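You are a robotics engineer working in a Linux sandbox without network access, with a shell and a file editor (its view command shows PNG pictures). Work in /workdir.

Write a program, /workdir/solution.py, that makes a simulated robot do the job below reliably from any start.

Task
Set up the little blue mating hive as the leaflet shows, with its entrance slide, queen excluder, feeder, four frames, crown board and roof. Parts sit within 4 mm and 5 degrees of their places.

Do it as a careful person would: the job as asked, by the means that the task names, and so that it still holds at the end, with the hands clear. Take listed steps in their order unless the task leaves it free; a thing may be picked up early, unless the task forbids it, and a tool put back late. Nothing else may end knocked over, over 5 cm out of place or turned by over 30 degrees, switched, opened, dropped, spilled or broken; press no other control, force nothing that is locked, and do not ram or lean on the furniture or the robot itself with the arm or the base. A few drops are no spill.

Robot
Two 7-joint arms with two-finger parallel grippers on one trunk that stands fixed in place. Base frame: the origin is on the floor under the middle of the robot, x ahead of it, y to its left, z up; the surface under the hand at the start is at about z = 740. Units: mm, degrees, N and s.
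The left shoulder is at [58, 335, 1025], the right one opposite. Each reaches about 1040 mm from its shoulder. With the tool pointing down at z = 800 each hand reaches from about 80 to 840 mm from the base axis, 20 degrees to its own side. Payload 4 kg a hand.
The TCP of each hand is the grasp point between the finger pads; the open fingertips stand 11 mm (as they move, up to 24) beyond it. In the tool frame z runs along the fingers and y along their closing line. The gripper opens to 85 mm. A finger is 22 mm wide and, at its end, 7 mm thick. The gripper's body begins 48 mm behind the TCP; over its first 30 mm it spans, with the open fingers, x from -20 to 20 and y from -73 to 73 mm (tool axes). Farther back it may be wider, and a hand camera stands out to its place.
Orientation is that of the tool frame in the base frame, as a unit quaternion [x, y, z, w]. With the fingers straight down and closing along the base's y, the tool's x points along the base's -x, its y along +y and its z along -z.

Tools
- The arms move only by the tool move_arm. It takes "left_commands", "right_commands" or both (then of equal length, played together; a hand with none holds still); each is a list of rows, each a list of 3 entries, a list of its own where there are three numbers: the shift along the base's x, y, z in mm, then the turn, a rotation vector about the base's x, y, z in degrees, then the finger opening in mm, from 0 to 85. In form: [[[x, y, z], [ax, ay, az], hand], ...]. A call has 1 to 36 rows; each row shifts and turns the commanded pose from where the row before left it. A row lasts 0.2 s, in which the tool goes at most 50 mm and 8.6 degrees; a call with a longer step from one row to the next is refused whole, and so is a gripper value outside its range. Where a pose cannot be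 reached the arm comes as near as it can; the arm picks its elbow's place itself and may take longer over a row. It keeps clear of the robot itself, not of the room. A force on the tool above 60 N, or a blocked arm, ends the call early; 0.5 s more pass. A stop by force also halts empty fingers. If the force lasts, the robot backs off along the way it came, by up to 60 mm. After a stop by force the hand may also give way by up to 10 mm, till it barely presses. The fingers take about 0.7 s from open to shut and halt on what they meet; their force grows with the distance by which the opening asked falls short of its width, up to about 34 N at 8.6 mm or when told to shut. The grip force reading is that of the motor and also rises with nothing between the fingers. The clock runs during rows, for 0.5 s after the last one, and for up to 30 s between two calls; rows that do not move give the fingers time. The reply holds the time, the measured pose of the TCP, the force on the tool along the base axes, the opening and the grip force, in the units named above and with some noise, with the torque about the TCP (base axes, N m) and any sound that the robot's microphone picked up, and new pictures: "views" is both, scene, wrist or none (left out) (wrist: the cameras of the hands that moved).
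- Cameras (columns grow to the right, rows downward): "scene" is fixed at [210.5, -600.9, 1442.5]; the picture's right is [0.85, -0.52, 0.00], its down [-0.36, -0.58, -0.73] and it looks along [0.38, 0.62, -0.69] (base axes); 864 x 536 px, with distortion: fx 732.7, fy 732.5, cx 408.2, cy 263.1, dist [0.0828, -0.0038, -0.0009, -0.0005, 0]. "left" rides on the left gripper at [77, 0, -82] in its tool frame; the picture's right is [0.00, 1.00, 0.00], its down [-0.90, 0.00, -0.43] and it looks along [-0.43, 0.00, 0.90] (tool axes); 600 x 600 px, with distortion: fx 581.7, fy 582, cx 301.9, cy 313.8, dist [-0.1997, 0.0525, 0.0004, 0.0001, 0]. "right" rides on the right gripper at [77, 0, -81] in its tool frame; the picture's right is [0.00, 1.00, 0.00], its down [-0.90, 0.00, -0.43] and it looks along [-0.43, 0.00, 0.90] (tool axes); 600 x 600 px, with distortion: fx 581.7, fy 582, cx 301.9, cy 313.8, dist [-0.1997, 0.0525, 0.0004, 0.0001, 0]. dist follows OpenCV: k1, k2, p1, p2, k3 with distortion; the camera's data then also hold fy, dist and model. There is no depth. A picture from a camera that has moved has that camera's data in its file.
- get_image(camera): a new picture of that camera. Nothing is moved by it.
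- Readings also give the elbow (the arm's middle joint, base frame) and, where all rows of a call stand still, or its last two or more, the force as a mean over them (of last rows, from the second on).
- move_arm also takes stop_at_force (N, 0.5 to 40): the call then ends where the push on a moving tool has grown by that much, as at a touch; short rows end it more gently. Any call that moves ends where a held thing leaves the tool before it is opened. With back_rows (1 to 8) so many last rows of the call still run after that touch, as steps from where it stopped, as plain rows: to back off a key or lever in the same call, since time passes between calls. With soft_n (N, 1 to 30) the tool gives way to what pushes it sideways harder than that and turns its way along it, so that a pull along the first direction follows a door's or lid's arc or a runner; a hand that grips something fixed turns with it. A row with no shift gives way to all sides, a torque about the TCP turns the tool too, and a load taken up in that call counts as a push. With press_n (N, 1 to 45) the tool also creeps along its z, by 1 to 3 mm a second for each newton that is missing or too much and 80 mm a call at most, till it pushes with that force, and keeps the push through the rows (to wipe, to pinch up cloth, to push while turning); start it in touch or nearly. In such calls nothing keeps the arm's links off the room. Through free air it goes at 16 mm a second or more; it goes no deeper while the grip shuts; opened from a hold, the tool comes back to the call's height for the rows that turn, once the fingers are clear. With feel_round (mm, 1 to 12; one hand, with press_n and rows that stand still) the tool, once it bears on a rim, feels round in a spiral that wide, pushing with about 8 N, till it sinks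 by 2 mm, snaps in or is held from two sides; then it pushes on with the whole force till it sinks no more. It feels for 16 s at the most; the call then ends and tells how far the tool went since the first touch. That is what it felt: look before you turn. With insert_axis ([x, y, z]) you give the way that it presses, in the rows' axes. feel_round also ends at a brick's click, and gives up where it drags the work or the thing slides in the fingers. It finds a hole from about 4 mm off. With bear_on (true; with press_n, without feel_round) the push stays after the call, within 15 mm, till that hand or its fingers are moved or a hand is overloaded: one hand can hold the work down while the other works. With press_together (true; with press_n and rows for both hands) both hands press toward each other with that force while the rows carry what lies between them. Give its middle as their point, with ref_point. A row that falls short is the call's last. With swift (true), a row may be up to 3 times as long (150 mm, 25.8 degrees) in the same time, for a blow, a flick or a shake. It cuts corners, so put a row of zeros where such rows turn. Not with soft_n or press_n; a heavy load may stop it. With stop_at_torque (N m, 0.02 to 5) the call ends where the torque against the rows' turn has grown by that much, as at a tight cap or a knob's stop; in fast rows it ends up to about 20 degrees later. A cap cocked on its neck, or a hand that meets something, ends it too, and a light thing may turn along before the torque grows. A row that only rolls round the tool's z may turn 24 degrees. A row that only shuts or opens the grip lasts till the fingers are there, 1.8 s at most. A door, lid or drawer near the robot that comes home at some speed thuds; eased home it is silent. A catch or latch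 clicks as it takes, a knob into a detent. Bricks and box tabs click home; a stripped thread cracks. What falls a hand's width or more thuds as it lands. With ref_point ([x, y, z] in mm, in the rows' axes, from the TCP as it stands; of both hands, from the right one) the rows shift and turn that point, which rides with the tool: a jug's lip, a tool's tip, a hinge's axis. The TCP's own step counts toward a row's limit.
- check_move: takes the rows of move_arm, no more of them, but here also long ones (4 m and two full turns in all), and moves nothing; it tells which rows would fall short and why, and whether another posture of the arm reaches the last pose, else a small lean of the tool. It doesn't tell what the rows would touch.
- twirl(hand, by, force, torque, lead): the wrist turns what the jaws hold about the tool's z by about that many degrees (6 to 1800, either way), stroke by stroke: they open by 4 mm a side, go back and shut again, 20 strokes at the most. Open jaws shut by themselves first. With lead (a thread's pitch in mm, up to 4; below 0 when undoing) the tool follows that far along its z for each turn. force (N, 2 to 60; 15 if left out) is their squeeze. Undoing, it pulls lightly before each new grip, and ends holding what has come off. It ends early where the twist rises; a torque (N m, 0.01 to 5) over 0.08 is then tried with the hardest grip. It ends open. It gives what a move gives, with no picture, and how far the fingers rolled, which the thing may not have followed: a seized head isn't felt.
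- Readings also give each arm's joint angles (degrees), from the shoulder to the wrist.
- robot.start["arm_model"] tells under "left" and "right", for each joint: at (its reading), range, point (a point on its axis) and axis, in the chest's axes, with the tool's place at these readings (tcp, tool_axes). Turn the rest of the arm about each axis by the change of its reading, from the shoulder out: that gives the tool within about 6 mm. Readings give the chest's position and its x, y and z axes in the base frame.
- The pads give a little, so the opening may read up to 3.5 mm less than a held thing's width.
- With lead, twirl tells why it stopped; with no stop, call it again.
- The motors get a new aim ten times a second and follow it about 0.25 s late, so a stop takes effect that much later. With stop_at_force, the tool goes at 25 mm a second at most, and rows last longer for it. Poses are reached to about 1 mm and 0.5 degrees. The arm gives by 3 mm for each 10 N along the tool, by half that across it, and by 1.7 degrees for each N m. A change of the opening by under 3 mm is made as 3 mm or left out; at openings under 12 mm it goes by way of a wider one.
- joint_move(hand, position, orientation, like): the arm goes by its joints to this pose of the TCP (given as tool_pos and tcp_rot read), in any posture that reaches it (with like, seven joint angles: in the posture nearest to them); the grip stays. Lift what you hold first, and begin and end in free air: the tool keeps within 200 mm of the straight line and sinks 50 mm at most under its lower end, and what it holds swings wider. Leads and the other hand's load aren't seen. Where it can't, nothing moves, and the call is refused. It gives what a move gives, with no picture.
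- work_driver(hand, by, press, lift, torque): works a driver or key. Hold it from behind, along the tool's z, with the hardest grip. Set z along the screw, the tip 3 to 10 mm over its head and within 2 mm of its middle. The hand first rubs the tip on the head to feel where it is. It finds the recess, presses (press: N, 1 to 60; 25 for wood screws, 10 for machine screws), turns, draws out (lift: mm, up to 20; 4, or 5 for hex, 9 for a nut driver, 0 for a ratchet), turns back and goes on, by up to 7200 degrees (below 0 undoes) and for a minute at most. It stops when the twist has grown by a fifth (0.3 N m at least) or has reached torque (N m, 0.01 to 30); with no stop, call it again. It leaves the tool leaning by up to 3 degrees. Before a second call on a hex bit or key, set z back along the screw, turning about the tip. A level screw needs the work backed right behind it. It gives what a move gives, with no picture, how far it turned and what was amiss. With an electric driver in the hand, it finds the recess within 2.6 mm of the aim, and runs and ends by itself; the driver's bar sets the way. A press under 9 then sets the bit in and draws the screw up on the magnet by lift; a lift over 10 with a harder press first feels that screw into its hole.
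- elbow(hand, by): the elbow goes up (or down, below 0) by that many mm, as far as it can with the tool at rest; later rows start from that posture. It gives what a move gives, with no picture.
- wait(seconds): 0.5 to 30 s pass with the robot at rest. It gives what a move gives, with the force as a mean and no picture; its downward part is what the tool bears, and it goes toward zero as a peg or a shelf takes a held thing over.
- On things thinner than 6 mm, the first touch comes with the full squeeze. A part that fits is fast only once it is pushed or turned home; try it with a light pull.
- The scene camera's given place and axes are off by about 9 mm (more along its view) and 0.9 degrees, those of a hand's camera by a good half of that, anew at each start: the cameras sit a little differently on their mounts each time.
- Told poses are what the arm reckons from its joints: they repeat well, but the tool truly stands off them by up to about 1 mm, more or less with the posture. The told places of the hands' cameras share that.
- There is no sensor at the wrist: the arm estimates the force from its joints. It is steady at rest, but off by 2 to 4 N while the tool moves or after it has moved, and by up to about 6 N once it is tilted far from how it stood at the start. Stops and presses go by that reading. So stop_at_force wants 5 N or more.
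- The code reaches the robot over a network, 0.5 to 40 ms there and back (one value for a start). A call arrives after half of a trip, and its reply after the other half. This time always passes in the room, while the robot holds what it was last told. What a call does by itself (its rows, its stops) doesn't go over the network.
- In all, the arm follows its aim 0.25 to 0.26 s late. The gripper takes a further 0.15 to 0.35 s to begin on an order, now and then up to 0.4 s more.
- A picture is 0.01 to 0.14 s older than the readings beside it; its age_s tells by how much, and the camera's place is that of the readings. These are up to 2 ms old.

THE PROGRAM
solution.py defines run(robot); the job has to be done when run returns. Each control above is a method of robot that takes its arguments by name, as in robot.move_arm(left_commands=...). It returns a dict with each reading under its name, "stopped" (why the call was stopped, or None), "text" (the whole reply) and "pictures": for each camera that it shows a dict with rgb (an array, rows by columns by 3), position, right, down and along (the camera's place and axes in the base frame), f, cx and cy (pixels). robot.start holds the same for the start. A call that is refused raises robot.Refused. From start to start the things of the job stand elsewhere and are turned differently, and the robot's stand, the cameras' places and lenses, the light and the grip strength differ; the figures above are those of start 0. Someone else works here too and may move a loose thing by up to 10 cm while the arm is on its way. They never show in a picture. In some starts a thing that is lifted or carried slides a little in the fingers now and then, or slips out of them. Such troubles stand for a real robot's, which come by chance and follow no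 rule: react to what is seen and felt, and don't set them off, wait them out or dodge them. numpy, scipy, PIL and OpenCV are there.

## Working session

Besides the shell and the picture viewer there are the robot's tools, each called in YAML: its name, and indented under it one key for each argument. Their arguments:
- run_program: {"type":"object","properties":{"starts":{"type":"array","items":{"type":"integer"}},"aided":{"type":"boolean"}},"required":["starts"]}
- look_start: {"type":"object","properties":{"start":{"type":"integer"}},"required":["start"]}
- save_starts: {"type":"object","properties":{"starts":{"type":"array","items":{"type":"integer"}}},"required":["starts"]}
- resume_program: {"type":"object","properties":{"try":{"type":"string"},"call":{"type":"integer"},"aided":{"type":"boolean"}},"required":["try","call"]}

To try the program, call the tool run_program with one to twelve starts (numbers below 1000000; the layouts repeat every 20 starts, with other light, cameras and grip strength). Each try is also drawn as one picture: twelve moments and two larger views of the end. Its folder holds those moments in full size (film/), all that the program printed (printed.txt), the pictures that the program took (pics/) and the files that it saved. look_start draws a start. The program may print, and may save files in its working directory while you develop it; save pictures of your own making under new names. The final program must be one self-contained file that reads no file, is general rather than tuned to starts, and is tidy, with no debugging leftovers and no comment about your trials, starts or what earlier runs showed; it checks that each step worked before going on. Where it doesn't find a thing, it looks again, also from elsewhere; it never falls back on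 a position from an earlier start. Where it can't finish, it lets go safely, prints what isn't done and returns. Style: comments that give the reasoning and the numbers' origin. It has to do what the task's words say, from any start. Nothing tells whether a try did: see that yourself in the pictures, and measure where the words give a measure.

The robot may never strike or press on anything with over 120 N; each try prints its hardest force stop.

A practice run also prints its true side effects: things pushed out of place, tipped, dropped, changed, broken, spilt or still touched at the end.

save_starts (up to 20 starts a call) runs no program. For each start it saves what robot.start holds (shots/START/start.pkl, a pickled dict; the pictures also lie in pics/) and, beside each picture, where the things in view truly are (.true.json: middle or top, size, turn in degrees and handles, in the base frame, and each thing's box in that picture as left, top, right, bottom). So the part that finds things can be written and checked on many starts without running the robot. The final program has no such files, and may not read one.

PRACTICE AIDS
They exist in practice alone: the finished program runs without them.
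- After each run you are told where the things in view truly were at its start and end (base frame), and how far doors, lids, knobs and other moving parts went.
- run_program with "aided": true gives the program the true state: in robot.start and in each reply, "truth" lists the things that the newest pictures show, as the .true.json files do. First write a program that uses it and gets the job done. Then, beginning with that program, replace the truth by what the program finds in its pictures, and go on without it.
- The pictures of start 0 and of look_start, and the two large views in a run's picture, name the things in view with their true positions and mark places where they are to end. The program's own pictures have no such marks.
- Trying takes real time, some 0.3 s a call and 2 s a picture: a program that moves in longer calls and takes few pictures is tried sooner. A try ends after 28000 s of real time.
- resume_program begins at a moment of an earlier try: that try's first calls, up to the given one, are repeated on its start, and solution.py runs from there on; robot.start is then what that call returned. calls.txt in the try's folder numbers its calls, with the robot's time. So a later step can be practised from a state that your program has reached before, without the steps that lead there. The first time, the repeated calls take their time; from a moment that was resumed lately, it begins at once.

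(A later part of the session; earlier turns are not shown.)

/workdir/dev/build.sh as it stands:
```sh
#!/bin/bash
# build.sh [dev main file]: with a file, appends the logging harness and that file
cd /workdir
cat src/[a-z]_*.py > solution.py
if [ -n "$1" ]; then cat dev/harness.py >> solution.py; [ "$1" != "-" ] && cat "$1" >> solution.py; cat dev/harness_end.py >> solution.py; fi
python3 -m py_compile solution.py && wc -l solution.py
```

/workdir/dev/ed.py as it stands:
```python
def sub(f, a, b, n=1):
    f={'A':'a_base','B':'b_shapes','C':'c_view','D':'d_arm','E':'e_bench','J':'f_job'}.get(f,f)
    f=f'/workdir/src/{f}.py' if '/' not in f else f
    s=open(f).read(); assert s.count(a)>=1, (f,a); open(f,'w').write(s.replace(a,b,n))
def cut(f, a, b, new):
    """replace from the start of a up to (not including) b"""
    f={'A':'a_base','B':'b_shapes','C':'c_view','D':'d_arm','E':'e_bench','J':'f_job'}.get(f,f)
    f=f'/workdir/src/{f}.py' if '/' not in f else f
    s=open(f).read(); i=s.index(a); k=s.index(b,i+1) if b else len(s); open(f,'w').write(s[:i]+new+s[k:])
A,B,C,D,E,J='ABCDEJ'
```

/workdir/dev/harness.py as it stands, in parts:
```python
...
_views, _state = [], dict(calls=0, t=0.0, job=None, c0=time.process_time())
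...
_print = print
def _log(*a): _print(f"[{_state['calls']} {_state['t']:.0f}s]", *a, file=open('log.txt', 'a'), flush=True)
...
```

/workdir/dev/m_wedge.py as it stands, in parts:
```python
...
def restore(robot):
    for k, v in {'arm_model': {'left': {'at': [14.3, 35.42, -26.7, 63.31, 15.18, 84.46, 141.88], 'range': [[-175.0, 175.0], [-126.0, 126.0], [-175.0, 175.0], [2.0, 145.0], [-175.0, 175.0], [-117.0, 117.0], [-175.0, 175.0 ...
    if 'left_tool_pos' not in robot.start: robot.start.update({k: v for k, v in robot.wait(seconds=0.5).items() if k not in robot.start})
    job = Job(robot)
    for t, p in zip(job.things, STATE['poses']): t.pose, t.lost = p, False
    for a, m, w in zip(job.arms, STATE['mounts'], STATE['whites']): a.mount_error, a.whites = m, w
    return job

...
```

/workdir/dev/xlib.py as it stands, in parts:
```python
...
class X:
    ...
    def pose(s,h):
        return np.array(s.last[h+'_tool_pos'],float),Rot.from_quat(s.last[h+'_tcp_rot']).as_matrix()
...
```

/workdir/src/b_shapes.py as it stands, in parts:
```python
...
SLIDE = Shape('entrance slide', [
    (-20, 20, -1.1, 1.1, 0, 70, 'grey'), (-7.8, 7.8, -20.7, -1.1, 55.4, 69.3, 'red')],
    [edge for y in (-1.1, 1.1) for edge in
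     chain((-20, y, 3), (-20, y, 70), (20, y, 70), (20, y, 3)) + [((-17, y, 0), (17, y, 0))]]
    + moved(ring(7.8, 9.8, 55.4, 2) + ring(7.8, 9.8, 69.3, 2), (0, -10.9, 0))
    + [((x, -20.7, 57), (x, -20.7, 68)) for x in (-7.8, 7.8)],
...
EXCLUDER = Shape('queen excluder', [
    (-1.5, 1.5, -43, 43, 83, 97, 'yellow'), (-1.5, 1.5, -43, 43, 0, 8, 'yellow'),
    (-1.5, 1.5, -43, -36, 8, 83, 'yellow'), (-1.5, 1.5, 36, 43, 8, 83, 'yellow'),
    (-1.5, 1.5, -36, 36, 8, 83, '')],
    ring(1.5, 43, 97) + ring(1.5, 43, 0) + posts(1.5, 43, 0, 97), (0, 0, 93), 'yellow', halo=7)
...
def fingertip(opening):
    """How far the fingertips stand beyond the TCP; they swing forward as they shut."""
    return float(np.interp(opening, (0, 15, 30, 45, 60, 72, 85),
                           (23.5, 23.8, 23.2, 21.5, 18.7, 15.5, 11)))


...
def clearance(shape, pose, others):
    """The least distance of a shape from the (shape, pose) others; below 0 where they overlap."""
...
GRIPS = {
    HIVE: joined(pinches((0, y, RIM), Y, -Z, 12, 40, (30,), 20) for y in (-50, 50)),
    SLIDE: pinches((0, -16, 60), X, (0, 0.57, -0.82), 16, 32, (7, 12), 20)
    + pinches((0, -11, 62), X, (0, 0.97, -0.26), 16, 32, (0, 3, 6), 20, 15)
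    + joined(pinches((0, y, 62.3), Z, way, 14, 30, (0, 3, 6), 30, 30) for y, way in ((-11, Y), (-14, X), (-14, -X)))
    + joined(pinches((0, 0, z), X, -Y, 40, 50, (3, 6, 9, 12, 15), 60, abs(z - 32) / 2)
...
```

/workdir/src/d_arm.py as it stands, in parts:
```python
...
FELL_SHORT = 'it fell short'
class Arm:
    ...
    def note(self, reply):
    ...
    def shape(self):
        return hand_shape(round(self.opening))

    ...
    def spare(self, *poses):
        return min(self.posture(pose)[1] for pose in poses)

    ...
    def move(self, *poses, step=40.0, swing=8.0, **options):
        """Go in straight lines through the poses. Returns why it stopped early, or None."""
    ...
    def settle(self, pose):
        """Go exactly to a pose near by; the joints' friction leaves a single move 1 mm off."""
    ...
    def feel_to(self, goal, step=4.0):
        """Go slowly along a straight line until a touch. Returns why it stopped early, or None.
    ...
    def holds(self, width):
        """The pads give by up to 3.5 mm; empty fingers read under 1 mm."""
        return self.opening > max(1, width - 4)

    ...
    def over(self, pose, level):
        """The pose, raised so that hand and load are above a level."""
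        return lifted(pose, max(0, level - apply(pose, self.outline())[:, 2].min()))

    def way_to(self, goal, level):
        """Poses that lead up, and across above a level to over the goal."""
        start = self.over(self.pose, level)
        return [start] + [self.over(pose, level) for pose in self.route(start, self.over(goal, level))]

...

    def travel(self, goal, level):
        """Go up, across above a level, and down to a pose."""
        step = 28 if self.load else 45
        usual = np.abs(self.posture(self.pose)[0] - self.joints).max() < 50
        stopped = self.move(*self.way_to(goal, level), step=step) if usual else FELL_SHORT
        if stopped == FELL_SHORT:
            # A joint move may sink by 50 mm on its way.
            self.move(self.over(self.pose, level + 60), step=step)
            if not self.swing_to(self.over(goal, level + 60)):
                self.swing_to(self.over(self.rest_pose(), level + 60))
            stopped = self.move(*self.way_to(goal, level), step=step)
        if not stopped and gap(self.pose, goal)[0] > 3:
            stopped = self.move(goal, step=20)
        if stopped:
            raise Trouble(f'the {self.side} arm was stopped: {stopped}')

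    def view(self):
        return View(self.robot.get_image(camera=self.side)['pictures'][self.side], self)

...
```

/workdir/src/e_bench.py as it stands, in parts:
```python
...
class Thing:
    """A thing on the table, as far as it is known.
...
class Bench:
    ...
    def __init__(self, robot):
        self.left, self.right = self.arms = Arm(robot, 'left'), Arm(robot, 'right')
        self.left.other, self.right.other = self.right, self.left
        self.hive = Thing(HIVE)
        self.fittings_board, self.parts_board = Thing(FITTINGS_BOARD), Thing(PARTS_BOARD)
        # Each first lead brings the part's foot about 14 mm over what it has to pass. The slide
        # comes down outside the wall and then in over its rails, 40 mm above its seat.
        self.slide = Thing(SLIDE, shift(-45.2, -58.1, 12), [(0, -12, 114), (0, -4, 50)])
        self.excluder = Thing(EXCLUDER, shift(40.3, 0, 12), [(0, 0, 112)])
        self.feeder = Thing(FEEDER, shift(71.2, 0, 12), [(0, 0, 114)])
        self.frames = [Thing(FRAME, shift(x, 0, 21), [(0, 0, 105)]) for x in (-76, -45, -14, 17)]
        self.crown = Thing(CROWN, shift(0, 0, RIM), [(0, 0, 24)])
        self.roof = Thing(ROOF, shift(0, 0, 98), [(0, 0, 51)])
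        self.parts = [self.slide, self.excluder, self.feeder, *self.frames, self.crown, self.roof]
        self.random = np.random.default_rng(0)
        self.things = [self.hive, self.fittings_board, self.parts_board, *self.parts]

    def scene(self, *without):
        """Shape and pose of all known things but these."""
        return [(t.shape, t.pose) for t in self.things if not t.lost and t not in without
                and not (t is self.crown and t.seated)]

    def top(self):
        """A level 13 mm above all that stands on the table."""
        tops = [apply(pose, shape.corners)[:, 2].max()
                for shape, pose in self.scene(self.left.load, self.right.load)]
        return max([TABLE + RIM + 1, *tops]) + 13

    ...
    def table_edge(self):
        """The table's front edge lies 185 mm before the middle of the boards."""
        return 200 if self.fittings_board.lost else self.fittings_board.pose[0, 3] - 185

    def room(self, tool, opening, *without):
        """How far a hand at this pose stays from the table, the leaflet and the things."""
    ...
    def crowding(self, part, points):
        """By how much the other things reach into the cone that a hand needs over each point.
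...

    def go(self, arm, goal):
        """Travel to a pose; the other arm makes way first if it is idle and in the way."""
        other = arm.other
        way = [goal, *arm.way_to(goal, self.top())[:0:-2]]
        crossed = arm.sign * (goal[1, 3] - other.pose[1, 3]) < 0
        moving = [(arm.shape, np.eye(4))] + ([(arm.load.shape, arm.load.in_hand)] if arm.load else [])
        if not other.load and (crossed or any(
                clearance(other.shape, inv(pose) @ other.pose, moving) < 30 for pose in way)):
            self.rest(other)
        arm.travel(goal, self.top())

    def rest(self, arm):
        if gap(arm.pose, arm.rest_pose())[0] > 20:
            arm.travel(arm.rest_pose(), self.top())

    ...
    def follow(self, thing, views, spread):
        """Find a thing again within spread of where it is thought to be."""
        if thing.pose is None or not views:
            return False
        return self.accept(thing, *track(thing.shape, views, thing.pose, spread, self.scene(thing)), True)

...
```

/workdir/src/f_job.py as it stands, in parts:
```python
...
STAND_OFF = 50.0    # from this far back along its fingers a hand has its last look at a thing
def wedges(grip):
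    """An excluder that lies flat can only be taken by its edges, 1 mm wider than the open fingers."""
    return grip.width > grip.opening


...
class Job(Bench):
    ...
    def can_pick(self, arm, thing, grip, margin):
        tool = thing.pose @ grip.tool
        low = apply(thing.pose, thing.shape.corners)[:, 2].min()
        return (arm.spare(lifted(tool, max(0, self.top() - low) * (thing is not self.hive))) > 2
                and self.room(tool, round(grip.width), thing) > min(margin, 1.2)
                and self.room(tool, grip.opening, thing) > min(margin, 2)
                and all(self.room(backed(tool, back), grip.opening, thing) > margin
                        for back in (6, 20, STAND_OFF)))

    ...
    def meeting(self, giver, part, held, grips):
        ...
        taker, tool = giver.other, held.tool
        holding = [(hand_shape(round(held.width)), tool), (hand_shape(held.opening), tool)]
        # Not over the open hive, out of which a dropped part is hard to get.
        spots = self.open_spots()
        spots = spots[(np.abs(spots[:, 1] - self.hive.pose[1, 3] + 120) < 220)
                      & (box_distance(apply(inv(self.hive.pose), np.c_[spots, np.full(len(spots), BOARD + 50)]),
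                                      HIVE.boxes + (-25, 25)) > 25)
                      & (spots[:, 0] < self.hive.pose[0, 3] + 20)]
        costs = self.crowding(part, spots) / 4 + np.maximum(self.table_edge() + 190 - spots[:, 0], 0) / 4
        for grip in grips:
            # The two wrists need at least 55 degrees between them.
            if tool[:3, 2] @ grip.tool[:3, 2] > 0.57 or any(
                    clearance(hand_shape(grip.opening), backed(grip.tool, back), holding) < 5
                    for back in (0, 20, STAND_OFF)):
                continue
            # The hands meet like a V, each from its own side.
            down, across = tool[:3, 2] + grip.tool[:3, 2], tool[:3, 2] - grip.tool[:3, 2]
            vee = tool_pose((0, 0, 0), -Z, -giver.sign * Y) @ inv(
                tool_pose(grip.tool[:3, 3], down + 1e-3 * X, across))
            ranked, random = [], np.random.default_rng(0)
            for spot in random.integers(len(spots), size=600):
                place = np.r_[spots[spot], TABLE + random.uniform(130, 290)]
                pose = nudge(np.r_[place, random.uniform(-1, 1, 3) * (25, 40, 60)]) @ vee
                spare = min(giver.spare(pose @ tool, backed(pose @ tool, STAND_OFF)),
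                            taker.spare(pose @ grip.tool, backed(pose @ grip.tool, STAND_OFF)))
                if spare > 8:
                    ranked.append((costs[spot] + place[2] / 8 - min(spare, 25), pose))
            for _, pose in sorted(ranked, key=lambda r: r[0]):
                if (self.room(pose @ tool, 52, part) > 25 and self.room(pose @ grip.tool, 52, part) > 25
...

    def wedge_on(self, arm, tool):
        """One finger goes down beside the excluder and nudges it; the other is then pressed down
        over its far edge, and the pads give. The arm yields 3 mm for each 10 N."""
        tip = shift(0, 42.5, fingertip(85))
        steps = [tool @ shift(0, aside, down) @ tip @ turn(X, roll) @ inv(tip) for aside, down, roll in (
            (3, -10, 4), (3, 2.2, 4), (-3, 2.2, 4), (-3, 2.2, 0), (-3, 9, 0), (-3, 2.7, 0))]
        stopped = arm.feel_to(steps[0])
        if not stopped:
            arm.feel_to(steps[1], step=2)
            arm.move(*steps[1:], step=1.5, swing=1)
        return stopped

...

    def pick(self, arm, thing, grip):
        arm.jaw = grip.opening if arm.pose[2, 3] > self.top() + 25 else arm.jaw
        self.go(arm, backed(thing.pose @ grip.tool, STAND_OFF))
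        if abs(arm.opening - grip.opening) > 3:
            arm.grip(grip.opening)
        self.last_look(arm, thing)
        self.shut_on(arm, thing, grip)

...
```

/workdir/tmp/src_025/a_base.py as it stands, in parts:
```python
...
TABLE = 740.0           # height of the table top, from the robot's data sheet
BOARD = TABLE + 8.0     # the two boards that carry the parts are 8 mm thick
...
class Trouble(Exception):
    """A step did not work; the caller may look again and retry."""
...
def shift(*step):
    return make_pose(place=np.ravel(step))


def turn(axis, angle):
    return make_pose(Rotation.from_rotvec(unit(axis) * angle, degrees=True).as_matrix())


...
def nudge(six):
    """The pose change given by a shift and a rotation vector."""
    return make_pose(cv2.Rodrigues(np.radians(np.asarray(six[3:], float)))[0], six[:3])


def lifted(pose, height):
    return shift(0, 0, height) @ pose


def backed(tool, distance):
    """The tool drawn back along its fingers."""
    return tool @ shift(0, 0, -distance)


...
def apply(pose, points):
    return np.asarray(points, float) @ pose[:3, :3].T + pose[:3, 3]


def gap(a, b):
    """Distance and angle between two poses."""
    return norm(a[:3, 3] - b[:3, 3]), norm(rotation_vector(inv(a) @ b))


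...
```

View /workdir/tmp/a.png

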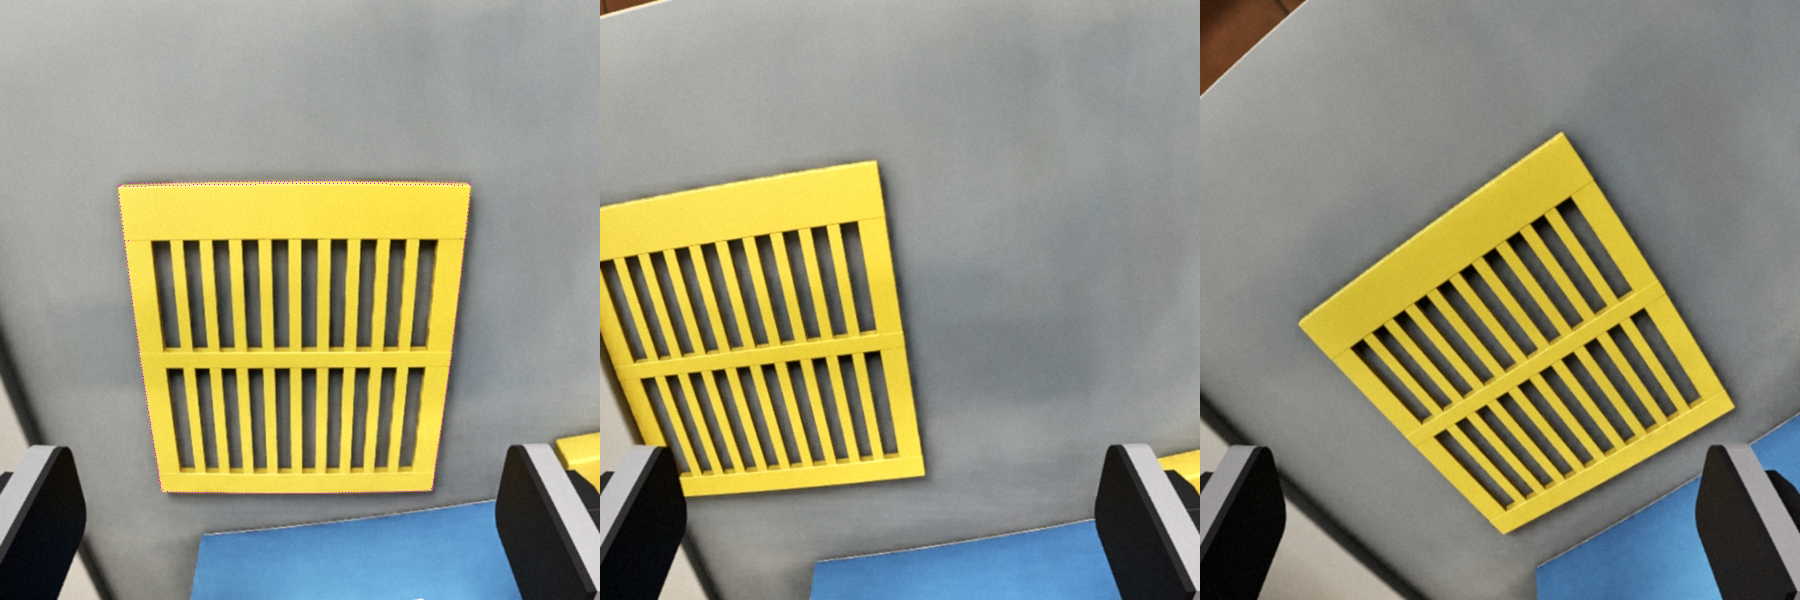

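```bash
cd /workdir && python3 dev/mkstate.py tmp/st_w.pkl > dev/m_wedge.py && cat >> dev/m_wedge.py <<'EOF'
def _run(robot):
    job = restore(robot); arm = job.left; rng = np.random.default_rng(1); ex = job.excluder
    grip = GRIPS[EXCLUDER][136]
    tip = shift(0, 42.5, fingertip(85))
    def mom():
        r = robot.wait(seconds=0.5); arm.note(r)
        return f"op {arm.opening} Fz {arm.force[2]} M {(arm.pose[:3,:3].T @ r['left_moment'])[0]:.2f} z {arm.pose[2,3]:.1f}"
    arm.jaw = 85
    for k in range(15):
        for _ in range(2):
            v = arm.view(); T = _state['truth']
            T = [x for c in (T.values() if isinstance(T, dict) else [T]) for x in (c['things'] if isinstance(c, dict) else c) if 'excl' in x['name']]
            if not T or T[0]['tilt'] < 80: _print('gone', T); return
            ex.pose = shift(np.r_[T[0]['centre'][:2], 741.5] - apply(ex.pose, EXCLUDER.middle)) @ ex.pose
            job.follow(ex, [v], (0.1, 5, 5, 15, 0.05, 0.05))
            tool = ex.pose @ grip.tool
            if gap(arm.pose, backed(tool, 50))[0] < 12: break
            arm.move(backed(tool, 50), step=15)
        if k % 3 == 0: err = np.r_[rng.uniform(-1, 1, 3) * (2, 1.2, 1), rng.uniform(-1, 1, 3) * (1, 0.5, 1)] * (k > 0)
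        tool = tool @ nudge(err)
        def at(aside, down, roll=0): return tool @ shift(0, aside, down) @ tip @ turn(X, roll) @ inv(tip)
        arm.settle(backed(tool, 32))
        arm.feel_to(at(3, -10, 4)); arm.feel_to(at(3, 2.2, 4), step=2)
        way = [(at(-3, 2.2, 4), at(-3, 2.2), at(-3, 9)), (at(-2, 2.2, 4), at(-7, 2.2), at(-8, 9)), (at(-2, 2.2, 4), at(-7, 2.2), at(-8, 11, -1.5), at(-8, 11))][k % 3]
        arm.move(at(3, 2.2, 4), *way, step=1.5, swing=1)
        out = f'{k} V{k%3} e{ex.edges:.2f} err {err} pressed: {mom()}'
        arm.move(backed(arm.pose, 6.5 + 2 * (k % 3 == 2)), step=1.5); out += f' | eased {mom()}'
        if arm.opening > 85.75:
            arm.grip(0); out += f' | shut {arm.opening}'
        arm.move(lifted(arm.pose, 12), step=8)
        p = arm.pose
        if arm.opening > 85.5:
            arm.move(shift(-30, 0, 0) @ p, p, shift(-30, 0, 0) @ p, p, step=28); arm.note(robot.wait(seconds=12))
            out += f' | held {arm.opening}'
            arm.move(shift(np.r_[(400, -85) - tool[:2, 3], 0]) @ lifted(tool, 1), step=8); arm.grip(85)
            arm.move(arm.pose @ turn(X, 8) @ shift(0, 0, -14), backed(arm.pose, 50), step=8)
            out += f' | after {arm.opening}'
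        else:
            arm.grip(85); arm.move(backed(tool, 50), step=12)
        _log(out); _print(out[:300])
EOF
dev/build.sh dev/m_wedge.py
```

```text
2154 solution.py
```

resume_program:
  try: "026_start2"
  call: 191
  aided: true

```text
start 2: the program ran to its end; ended at 782 s after 239 calls; force stops 0; side effects: none; picture: runs/028_start2/film.png
truly, at the start (base frame, mm): mating hive middle [596.0, -29.0, 801.0], turned -95.0 degrees; entrance slide middle [402.0, -334.0, 761.0], turned -56.0 degrees; queen excluder middle [551.0, -422.0, 796.0], turned -91.0 degrees; fondant feeder middle [418.0, -254.0, 796.0], turned -91.0 degrees; foundation frame middle [554.0, -211.0, 792.0], turned -91.0 degrees; foundation frame middle [553.0, -261.0, 792.0], turned -91.0 degrees; foundation frame middle [553.0, -311.0, 792.0], turned -91.0 degrees; foundation frame middle [552.0, -361.0, 792.0], turned -91.0 degrees; crown board middle [396.0, 243.0, 759.0], turned -88.0 degrees; hive roof middle [553.0, 247.0, 781.0], turned -88.0 degrees; mating hive parts board middle [481.0, 245.0, 744.0], turned -88.0 degrees; mating hive fittings board middle [488.0, -315.0, 758.0], turned -91.0 degrees
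truly, at the end (base frame, mm): mating hive middle [514.0, -23.0, 801.0], turned -89.0 degrees; queen excluder middle [409.0, -188.0, 741.0], turned 1.0 degrees; fondant feeder middle [421.0, -315.0, 796.0], turned -83.0 degrees; foundation frame middle [555.0, -279.0, 792.0], turned -89.0 degrees; foundation frame middle [555.0, -329.0, 792.0], turned -89.0 degrees; foundation frame middle [556.0, -379.0, 792.0], turned -89.0 degrees; foundation frame middle [554.0, -429.0, 792.0], turned -89.0 degrees; crown board middle [396.0, 243.0, 759.0], turned -88.0 degrees; hive roof middle [553.0, 247.0, 781.0], turned -88.0 degrees; mating hive fittings board middle [491.0, -371.0, 758.0], turned -89.0 degrees; mating hive leaflet middle [814.0, -43.0, 873.0], turned -84.0 degrees; mating hive parts board middle [481.0, 245.0, 744.0], turned -88.0 degrees
0 V0 e0.94 err [ 0.  0. -0.  0. -0. -0.] pressed: op 85.9 Fz 13.0 M 0.23 z 751.6 | eased op 85.7 Fz 5.0 M 0.07 z 752.8
1 V1 e0.93 err [ 0.  0. -0.  0. -0. -0.] pressed: op 85.9 Fz 12.7 M -0.11 z 751.1 | eased op 85.9 Fz 3.2 M -0.19 z 751.3 | shut 67.7
2 V2 e0.94 err [ 0.  0. -0.  0. -0. -0.] pressed: op 85.7 Fz 18.4 M -0.37 z 754.5 | eased op 85.7 Fz 5.9 M -0.32 z 755.0
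3 V0 e0.94 err [ 1.3 -0.2  0.1 -0.9  0.3  0.1] pressed: op 85.2 Fz 18.4 M 0.16 z 755.0 | eased op 85.7 Fz 10.0 M 0.10 z 755.9
4 V1 e0.93 err [ 1.3 -0.2  0.1 -0.9  0.3  0.1] pressed: op 84.7 Fz 20.6 M -0.26 z 754.6 | eased op 84.7 Fz 9.4 M -0.21 z 754.8
5 V2 e0.93 err [ 1.3 -0.2  0.1 -0.9  0.3  0.1] pressed: op 84.7 Fz 21.1 M -0.23 z 754.2 | eased op 85.2 Fz 9.2 M -0.18 z 754.9
6 V0 e0.93 err [-0.7  0.7 -0.4 -0.1 -0.4 -0.2] pressed: op 86.4 Fz 20.0 M 0.23 z 755.9 | eased op 86.4 Fz 10.7 M -0.13 z 756.7 | shut 34.8
7 V1 e0.90 err [-0.7  0.7 -0.4 -0.1 -0.4 -0.2] pressed: op 85.7 Fz 15.0 M -0.08 z 755.0 | eased op 85.9 Fz 8.3 M -0.14 z 755.9 | shut 0.0
8 V2 e0.92 err [-0.7  0.7 -0.4 -0.1 -0.4 -0.2] pressed: op 85.2 Fz 19.8 M -0.09 z 754.6 | eased op 85.7 Fz 7.6 M -0.05 z 755.4
9 V0 e0.92 err [-1.2 -0.6  0.5 -0.4 -0.   1. ] pressed: op 86.9 Fz 22.4 M 0.44 z 756.1 | eased op 86.9 Fz 13.3 M 0.13 z 756.6 | shut 0.0
10 V1 e0.91 err [-1.2 -0.6  0.5 -0.4 -0.   1. ] pressed: op 85.2 Fz 16.7 M -0.17 z 754.7 | eased op 85.2 Fz 7.4 M -0.09 z 754.9
11 V2 e0.91 err [-1.2 -0.6  0.5 -0.4 -0.   1. ] pressed: op 85.7 Fz 20.4 M -0.30 z 754.5 | eased op 85.7 Fz 9.7 M -0.24 z 755.5
12 V0 e0.91 err [ 1.8  0.5  0.1 -0.4 -0.3  0.9] pressed: op 86.9 Fz 20.0 M 0.33 z 755.6 | eased op 86.9 Fz 11.1 M 0.01 z 756.2 | shut 0.0
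13 V1 e0.88 err [ 1.8  0.5  0.1 -0.4 -0.3  0.9] pressed: op 85.2 Fz 16.3 M 0.07 z 754.8 | eased op 85.2 Fz 8.0 M 0.16 z 755.1
14 V2 e0.81 err [ 1.8  0.5  0.1 -0.4 -0.3  0.9] pressed: op 85.2 Fz 16.3 M -0.09 z 754.6 | eased op 85.7 Fz 6.9 M -0.12 z 755.4
```

```bash
cd /workdir && python3 dev/mkstate.py tmp/st_w.pkl > dev/m_wedge.py && cat >> dev/m_wedge.py <<'EOF'
def _run(robot):
    job = restore(robot); arm = job.left; rng = np.random.default_rng(1); ex = job.excluder
    grip = GRIPS[EXCLUDER][136]
    def mom():
        r = robot.wait(seconds=0.5); arm.note(r)
        return f"op {arm.opening} Fz {arm.force[2]} M {(arm.pose[:3,:3].T @ r['left_moment'])[0]:.2f} z {arm.pose[2,3]:.1f}"
    def tr():
        v = arm.view(); T = _state['truth']
        T = [x for c in (T.values() if isinstance(T, dict) else [T]) for x in (c['things'] if isinstance(c, dict) else c) if 'excl' in x['name']]
        return v, T and T[0]
    arm.jaw = 85
    for k in range(12):
        for _ in range(2):
            v, T = tr()
            if not T or T['tilt'] < 80: _print('gone', T); return
            ex.pose = shift(np.r_[T['centre'][:2], 741.5] - apply(ex.pose, EXCLUDER.middle)) @ ex.pose
            job.follow(ex, [v], (0.1, 5, 5, 15, 0.05, 0.05))
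            tool = ex.pose @ grip.tool
            if gap(arm.pose, backed(tool, 50))[0] < 12: break
            arm.move(backed(tool, 50), step=15)
        s = 1 if T['centre'][1] > -93 else -1
        tip = shift(0, 42.5 * s, fingertip(85))
        def at(aside, down, roll=0): return tool @ shift(0, s * aside, down) @ tip @ turn(X, s * roll) @ inv(tip)
        arm.settle(backed(tool, 32))
        arm.feel_to(at(3, -10, 4)); arm.feel_to(at(3, 2.2, 4), step=2)
        way = [(at(-2, 2.2, 4), at(-6, 2.2), at(-7, 9)), (at(-2, 2.2, 4), at(-6, 2.2), at(-7, 14)), (at(-2, 2.2, 4), at(-6, 2.2), at(-7, 14, -2), at(-7, 14, 2), at(-7, 14))][k % 3]
        arm.move(at(3, 2.2, 4), *way, step=1.5, swing=1)
        out = f'{k} V{k%3} s{s} {T["centre"]} pressed: {mom()}'
        arm.move(backed(arm.pose, 6.5 + 5 * (k % 3 > 0)), step=1.5); out += f' | eased {mom()}'
        arm.move(lifted(arm.pose, 14), step=4); T = tr()[1]
        out += f' | up {arm.opening} {T and (T["centre"], T["tilt"])}'
        p = arm.pose
        if arm.opening > 85.5:
            for jaw in (85, 81, 0):
                arm.grip(jaw); arm.move(shift(-30, 0, 0) @ p, p, step=28); arm.note(robot.wait(seconds=8))
                out += f' | held{jaw} {arm.opening}'
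                if arm.opening < 85.4: break
            arm.grip(85); arm.move(lifted(tool, 1), step=8)
            arm.move(arm.pose @ turn(X, 8) @ shift(0, 0, -14), backed(arm.pose, 50), step=8)
            out += f' | after {arm.opening}'
        else:
            arm.move(backed(tool, 50), step=12)
        _log(out); _print(out[:300])
EOF
dev/build.sh dev/m_wedge.py
```

```text
2157 solution.py
```

resume_program:
  try: "026_start2"
  call: 191
  aided: true

```text
start 2: the program ran to its end; ended at 969 s after 264 calls; force stops 0; side effects: hive excluder is still touched; picture: runs/029_start2/film.png
truly, at the start (base frame, mm): mating hive middle [596.0, -29.0, 801.0], turned -95.0 degrees; entrance slide middle [402.0, -334.0, 761.0], turned -56.0 degrees; queen excluder middle [551.0, -422.0, 796.0], turned -91.0 degrees; fondant feeder middle [418.0, -254.0, 796.0], turned -91.0 degrees; foundation frame middle [554.0, -211.0, 792.0], turned -91.0 degrees; foundation frame middle [553.0, -261.0, 792.0], turned -91.0 degrees; foundation frame middle [553.0, -311.0, 792.0], turned -91.0 degrees; foundation frame middle [552.0, -361.0, 792.0], turned -91.0 degrees; crown board middle [396.0, 243.0, 759.0], turned -88.0 degrees; hive roof middle [553.0, 247.0, 781.0], turned -88.0 degrees; mating hive parts board middle [481.0, 245.0, 744.0], turned -88.0 degrees; mating hive fittings board middle [488.0, -315.0, 758.0], turned -91.0 degrees
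truly, at the end (base frame, mm): mating hive middle [515.0, -23.0, 801.0], turned -89.0 degrees; queen excluder middle [416.0, -94.0, 796.0], turned -58.0 degrees; fondant feeder middle [418.0, -254.0, 796.0], turned -91.0 degrees; foundation frame middle [554.0, -211.0, 792.0], turned -91.0 degrees; foundation frame middle [553.0, -261.0, 792.0], turned -91.0 degrees; foundation frame middle [553.0, -311.0, 792.0], turned -91.0 degrees; foundation frame middle [550.0, -361.0, 792.0], turned -91.0 degrees; crown board middle [396.0, 243.0, 759.0], turned -88.0 degrees; hive roof middle [553.0, 247.0, 781.0], turned -88.0 degrees; mating hive fittings board middle [488.0, -315.0, 758.0], turned -91.0 degrees; mating hive parts board middle [481.0, 245.0, 744.0], turned -88.0 degrees; mating hive leaflet middle [814.0, -43.0, 873.0], turned -84.0 degrees
0 V0 s1 [405.0, -91.0, 741.0] pressed: op 85.9 Fz 13.2 M 0.10 z 751.6 | eased op 85.9 Fz 3.9 M 0.17 z 751.5 | up 85.9 ([405.0, -97.0, 755.0], 90) | held85 85.9 | held81 82.3 | after 85.2
1 V1 s-1 [405.0, -99.0, 741.0] pressed: op 85.7 Fz 20.1 M -0.15 z 751.0 | eased op 85.2 Fz 2.3 M -0.23 z 751.7 | up 85.2 ([406.0, -93.0, 741.0], 90)
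2 V2 s-1 [406.0, -93.0, 741.0] pressed: op 85.9 Fz 18.0 M -0.37 z 751.1 | eased op 85.9 Fz 2.7 M -0.32 z 751.3 | up 85.9 ([406.0, -86.0, 755.0], 90) | held85 85.9 | held81 82.3 | after 85.2
3 V0 s1 [396.0, -91.0, 741.0] pressed: op 85.9 Fz 12.0 M -0.20 z 751.2 | eased op 85.2 Fz 2.1 M -0.35 z 751.7 | up 85.2 ([395.0, -98.0, 741.0], 90)
4 V1 s-1 [395.0, -98.0, 741.0] pressed: op 85.9 Fz 19.4 M -0.50 z 751.1 | eased op 85.7 Fz 0.7 M -0.48 z 751.4 | up 85.2 ([396.0, -92.0, 741.0], 90)
5 V2 s1 [396.0, -92.0, 741.0] pressed: op 85.9 Fz 22.0 M -0.43 z 751.0 | eased op 85.9 Fz 4.2 M -0.39 z 750.8 | up 85.2 ([395.0, -97.0, 741.0], 90)
6 V0 s-1 [395.0, -97.0, 741.0] pressed: op 85.9 Fz 13.6 M -0.67 z 751.1 | eased op 85.9 Fz 1.8 M -0.49 z 751.3 | up 85.9 ([395.0, -91.0, 755.0], 90) | held85 85.9 | held81 85.9 | held0 85.9 | after 85.9
7 V1 s-1 [395.0, -98.0, 795.0] pressed: op 85.9 Fz 20.4 M -0.50 z 750.7 | eased op 85.9 Fz 2.4 M -0.42 z 751.0 | up 85.9 ([396.0, -92.0, 756.0], 90) | held85 85.9 | held81 85.9 | held0 85.9 | after 85.9
8 V2 s-1 [395.0, -98.0, 796.0] pressed: op 85.9 Fz 19.9 M -0.58 z 750.8 | eased op 85.9 Fz 1.2 M -0.48 z 750.9 | up 85.9 ([395.0, -91.0, 756.0], 90) | held85 85.9 | held81 85.9 | held0 85.9 | after 85.9
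9 V0 s-1 [414.0, -94.0, 795.0] pressed: op 85.9 Fz 9.7 M -0.63 z 750.4 | eased op 85.9 Fz -0.1 M -0.45 z 750.7 | up 85.9 ([414.0, -87.0, 756.0], 90) | held85 85.9 | held81 85.9 | held0 85.9 | after 85.9
10 V1 s-1 [414.0, -93.0, 795.0] pressed: op 85.9 Fz 20.7 M -0.14 z 750.7 | eased op 85.9 Fz 3.9 M -0.27 z 750.7 | up 85.9 ([414.0, -86.0, 756.0], 90) | held85 85.9 | held81 85.9 | held0 85.9 | after 85.9
11 V2 s-1 [415.0, -93.0, 795.0] pressed: op 85.9 Fz 18.3 M -0.50 z 750.7 | eased op 85.9 Fz -0.1 M -0.55 z 750.8 | up 85.9 ([416.0, -86.0, 755.0], 90) | held85 85.9 | held81 85.9 | held0 85.9 | after 85.9
```

```bash
cd /workdir/dev && cat > /tmp/e2.py <<'EOF'
from ed import *
cut(J,"    def wedge_on(self, arm, tool):","    def pick(self, arm, thing, grip):",'''    def wedge_on(self, arm, tool, grip):
        """One finger goes down beside the excluder and nudges it; the other is then pressed down
        over its far edge with 15 N, as the arm yields 3 mm for each 10 N. The sprung fingers hold
        it by themselves, and a squeeze would pop it out. Returns why it failed, or None."""
        for side in (1, -1) * 3:
            tip = shift(0, 42.5 * side, fingertip(85))
            over, beside, *press = [
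                tool @ shift(0, side * aside, down) @ tip @ turn(X, side * roll) @ inv(tip)
                for aside, down, roll in ((3, -10, 4), (3, 2.2, 4), (-2, 2.2, 4), (-5, 2.2, 0), (-6, 9, 0))]
            tool = tool @ shift(0, -6 * side, 0)
            stopped = arm.feel_to(over)
            if stopped:
                return stopped
            arm.feel_to(beside, step=2)
            arm.move(beside, *press, backed(tool, -2.5), backed(tool, 14), step=1.5, swing=1)
            if arm.holds(grip.width):
                return None
        return 'the fingers did not get over its edges'

    def pinch(self, arm, tool, grip):
        """Go in, shut the fingers and check the width that they hold. Returns why it failed, or None."""
        stopped = arm.feel_to(tool, step=5)
        if stopped and gap(arm.pose, tool)[0] > 3:
            return stopped
        arm.grip(0)
        held = arm.opening
        if arm.holds(grip.width) and held < grip.width + 3.5:
            return None
        arm.grip(grip.opening)
        return f'the fingers held {held} mm'

    def shut_on(self, arm, thing, grip):
        """Take hold of a thing from the stand-off."""
        tool = thing.pose @ grip.tool
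        arm.settle(backed(tool, STAND_OFF))
        arm.move(backed(tool, 32), step=10)
        failed = self.wedge_on(arm, tool, grip) if wedges(grip) else self.pinch(arm, tool, grip)
        if failed:
            thing.tried.append(tool)
            arm.move(backed(arm.pose, STAND_OFF), step=15)
            raise Trouble(f'the grip on the {thing.name} failed: {failed}')
        # The fingers have pushed the thing to the middle between them.
        thing.in_hand, thing.grip, arm.load = inv(grip.tool), grip, thing

''')
sub(D,'''        """The pads give by up to 3.5 mm; empty fingers read under 1 mm."""
        return self.opening > max(1, width - 4)''','''        """The pads give by up to 3.5 mm; empty fingers read within 0.3 mm of what was asked."""
        return self.opening > max(width - 4, self.jaw + 0.55, 1)''')
sub(J,"""        return (arm.spare(lifted(tool, max(0, self.top() - low) * (thing is not self.hive))) > 2
""","""        sideways = (-10, 4) if wedges(grip) else (0,)   # the hand's travel in wedge_on
        return (arm.spare(lifted(tool, max(0, self.top() - low) * (thing is not self.hive))) > 2
""")
sub(J,"""                and self.room(tool, grip.opening, thing) > min(margin, 2)
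""","""                and all(self.room(tool @ shift(0, y, 0), grip.opening, thing) > min(margin, 2) for y in sideways)
""")
EOF
PYTHONPATH=. python3 /tmp/e2.py; grep -n "arm.jaw\|\.jaw =" ../src/*.py
```

```text
../src/d_arm.py:26:        self.jaw = 85.0     # the opening asked for
../src/d_arm.py:121:        self.jaw = min(opening, 85)
../src/e_bench.py:148:                    arm.jaw = 85.0
../src/f_job.py:260:        arm.jaw = grip.opening if arm.pose[2, 3] > self.top() + 25 else arm.jaw
../src/f_job.py:301:        if opening != arm.jaw:
../src/f_job.py:333:        taker.jaw = grip.opening
../src/f_job.py:418:                    self.let_go(arm, arm.jaw if part.shape is FRAME else part.grip.width + 16)
```

```bash
cd /workdir/dev && cp -r ../src ../tmp/src_pre_low && python3 t31.py 0 2 4 7 10 12 14 15 16 19 > /tmp/t31_old.txt 2>&1 &
cd /workdir/dev && sleep 3 && cat > /tmp/e3.py <<'EOF'
from ed import *
cut(E,"    def go(self, arm, goal):","    def rest(self, arm):",'''    def low_way(self, arm, goal):
        """A way for a loaded hand, as low as the things allow: a part that slips out from higher
        up may bounce off the table. Each pose is also as high as its two neighbours need."""
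        load, top = arm.load, self.top()

        def clear(pose):
            return (clearance(load.shape, pose @ load.in_hand, self.scene(load)) > 18
                    and self.room(pose, round(arm.opening), load) > 18)

        poses = arm.way_to(goal, BOARD + 20)
        levels = [next((level for level in np.arange(BOARD + 20, top, 20) if clear(arm.over(pose, level))), top)
                  for pose in poses]
        return [arm.over(pose, max(levels[max(0, i - 1):i + 2])) for i, pose in enumerate(poses)]

    def go(self, arm, goal):
        """Travel to a pose; the other arm makes way first if it is idle and in the way."""
        other, load = arm.other, arm.load
        way = self.low_way(arm, goal) if load else arm.way_to(goal, self.top())
        crossed = arm.sign * (goal[1, 3] - other.pose[1, 3]) < 0
        moving = [(arm.shape, np.eye(4))] + ([(load.shape, load.in_hand)] if load else [])
        if not other.load and (crossed or any(
                clearance(other.shape, inv(pose) @ other.pose, moving) < 30 for pose in [goal, *way[:0:-2]])):
            self.rest(other)
        arm.travel(goal, self.top(), way)

''')
sub(D,'''    def travel(self, goal, level):
        """Go up, across above a level, and down to a pose."""''','''    def travel(self, goal, level, way=None):
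        """Go up, across above a level or by the given way, and down to a pose."""''')
sub(D,"stopped = self.move(*self.way_to(goal, level), step=step) if usual else FELL_SHORT","stopped = self.move(*way or self.way_to(goal, level), step=step) if usual else FELL_SHORT")
sub(E,"""        # Each first lead brings the part's foot about 14 mm over what it has to pass. The slide
        # comes down outside the wall and then in over its rails, 40 mm above its seat.
        self.slide = Thing(SLIDE, shift(-45.2, -58.1, 12), [(0, -12, 114), (0, -4, 50)])""","""        # Each lead brings the part's foot 10 to 14 mm over what it has to pass. The slide comes in
        # from the front, over its rails, which end 40 mm above its seat.
        self.slide = Thing(SLIDE, shift(-45.2, -58.1, 12), [(0, -28, 50), (0, -4, 50)])""")
sub(J,"""        costs = self.crowding(part, spots) / 4 + np.maximum(self.table_edge() + 190 - spots[:, 0], 0) / 4
""","""        costs = self.crowding(part, spots) / 6
""")
cut(J,"            for spot in random.integers(len(spots), size=600):","        return None\n\n    def choose_grip",'''            for spot in random.integers(len(spots), size=900):
                height = random.uniform(70, 280)
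                pose = nudge(np.r_[spots[spot], TABLE + height, random.uniform(-1, 1, 3) * (25, 40, 60)]) @ vee
                tools = [backed(pose @ hand, back) for hand in (tool, grip.tool) for back in (0, STAND_OFF)]
                spare = min(giver.spare(*tools[:2]), taker.spare(*tools[2:]))
                if spare > 8:
                    # A dropped part bounces about as far as it has fallen.
                    risk = height / (spots[spot, 0] - self.table_edge())
                    ranked.append((costs[spot] + 30 * risk + height / 12 - min(spare, 20), pose, tools))
            for _, pose, tools in sorted(ranked, key=lambda r: r[0]):
                if (clearance(part.shape, pose, self.scene(part)) > 20
                        and apply(pose, part.shape.corners)[:, 2].min() > TABLE + 20
                        and all(self.room(hand, 52, part) > 20 for hand in tools)):
                    return pose, grip
''')
EOF
PYTHONPATH=. python3 /tmp/e3.py; python3 t31.py 0 2 4 7 10 12 14 15 16 19 > /tmp/t31_new.txt 2>&1; wait; paste -d'\n' /tmp/t31_old.txt /tmp/t31_new.txt | cut -c1-200
```

```text
0 hive [585.3  76.5] board [ 556. -217.]: push [-4. 14.] push [ 0. 74.] aside w40 to [-100.    10.    11.8] left w40 lean 10 meet [ -76.7 -287.4  140. ] | r0 r0 r10 r10 r10 r0 l0 l0 42s
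0 hive [585.3  76.5] board [ 556. -217.]: push [-4. 14.] push [ 0. 74.] aside w40 to [-100.    10.    11.8] left w40 lean 10 meet [ -84.6 -269.   126.4] | r0 r0 r10 r10 r10 r0 l0 l0 42s
2 hive [528. -25.] board [ 488. -315.]: right w2.2 lean 32 meet [-123.8  -98.6  183.6] | r0 r0 r0 r0 r0 r0 l10 l0 3s
2 hive [528. -25.] board [ 488. -315.]: right w2.2 lean 32 meet [-151.8  -54.1  109.6] | r0 r0 r0 r0 r0 r0 l10 l0 3s
4 hive [582.  -2.] board [ 542. -299.]: right w40 lean 10 meet [-121.6 -140.9  155. ] | r0 r0 r0 r0 r0 r0 l0 l0 2s
4 hive [582.  -2.] board [ 542. -299.]: right w40 lean 10 meet [-133.5  -17.3  128.2] | r0 r0 r0 r0 r0 r0 l0 l0 3s
7 hive [578.   13.5] board [ 538. -264.]: right w2.2 lean 31 meet [-122.  -140.5  153.9] | r0 r0 r0 r0 r0 r0 l0 l0 3s
7 hive [578.   13.5] board [ 538. -264.]: right w2.2 lean 31 meet [-151.8  -61.6  109.6] | r0 r0 r0 r0 r0 r0 l0 l0 3s
10 hive [674.2 -20.5] board [ 654. -318.]: right w40 lean 8 meet [ -83.7 -324.6  223.5] | r0 r0 r20 r10 r10 r10 l10 l20 3s
10 hive [674.2 -20.5] board [ 654. -318.]: right w40 lean 8 meet [-108.3  -84.8  117.8] | r0 r0 r20 r10 r10 r10 l10 l20 3s
12 hive [607.  99.] board [ 537. -200.]: right w40 lean 0 meet [-134.8   71.4  151.6] | r0 r0 l10 l20 r10 r10 l0 l0 5s
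12 hive [607.  99.] board [ 537. -200.]: right w40 lean 0 meet [-143.5   21.6  113.6] | r0 r0 l10 l20 r10 r10 l0 l0 6s
14 hive [627.  -2.] board [ 587. -312.]: right w40 lean 0 meet [-156.6   38.4  110.8] | r0 r0 r10 r10 r0 r0 l0 l0 2s
14 hive [627.  -2.] board [ 587. -312.]: right w40 lean 0 meet [-103.1 -347.7  109.6] | r0 r0 r10 r10 r0 r0 l0 l0 3s
15 hive [488.  47.] board [ 448. -223.]: right w40 lean 10 meet [ -69.5 -376.3  163.1] | r0 r0 r0 r0 r0 r0 l10 l0 3s
15 hive [488.  47.] board [ 448. -223.]: right w40 lean 10 meet [ -83.2 -364.4   86.2] | r0 r0 r0 r0 r0 r0 l10 l0 4s
16 hive [485.  10.] board [ 445. -265.]: right w40 lean 27 meet [ -86.2 -365.4  265.9] | r0 r0 r0 r0 r0 r0 l10 l0 3s
16 hive [485.  10.] board [ 445. -265.]: right w40 lean 27 meet [-103.9 -284.7  129.4] | r0 r0 r0 r0 r0 r0 l10 l0 4s
19 hive [583.3 108.5] board [ 607. -219.]: right w40 lean 0 meet [ -26.6 -351.8  160.1] | r0 r0 r20 r10 r10 r10 l0 l0 3s
19 hive [583.3 108.5] board [ 607. -219.]: right w40 lean 0 meet [ -39.4 -345.2  109.6] | r0 r0 r20 r10 r10 r10 l0 l0 3s
```

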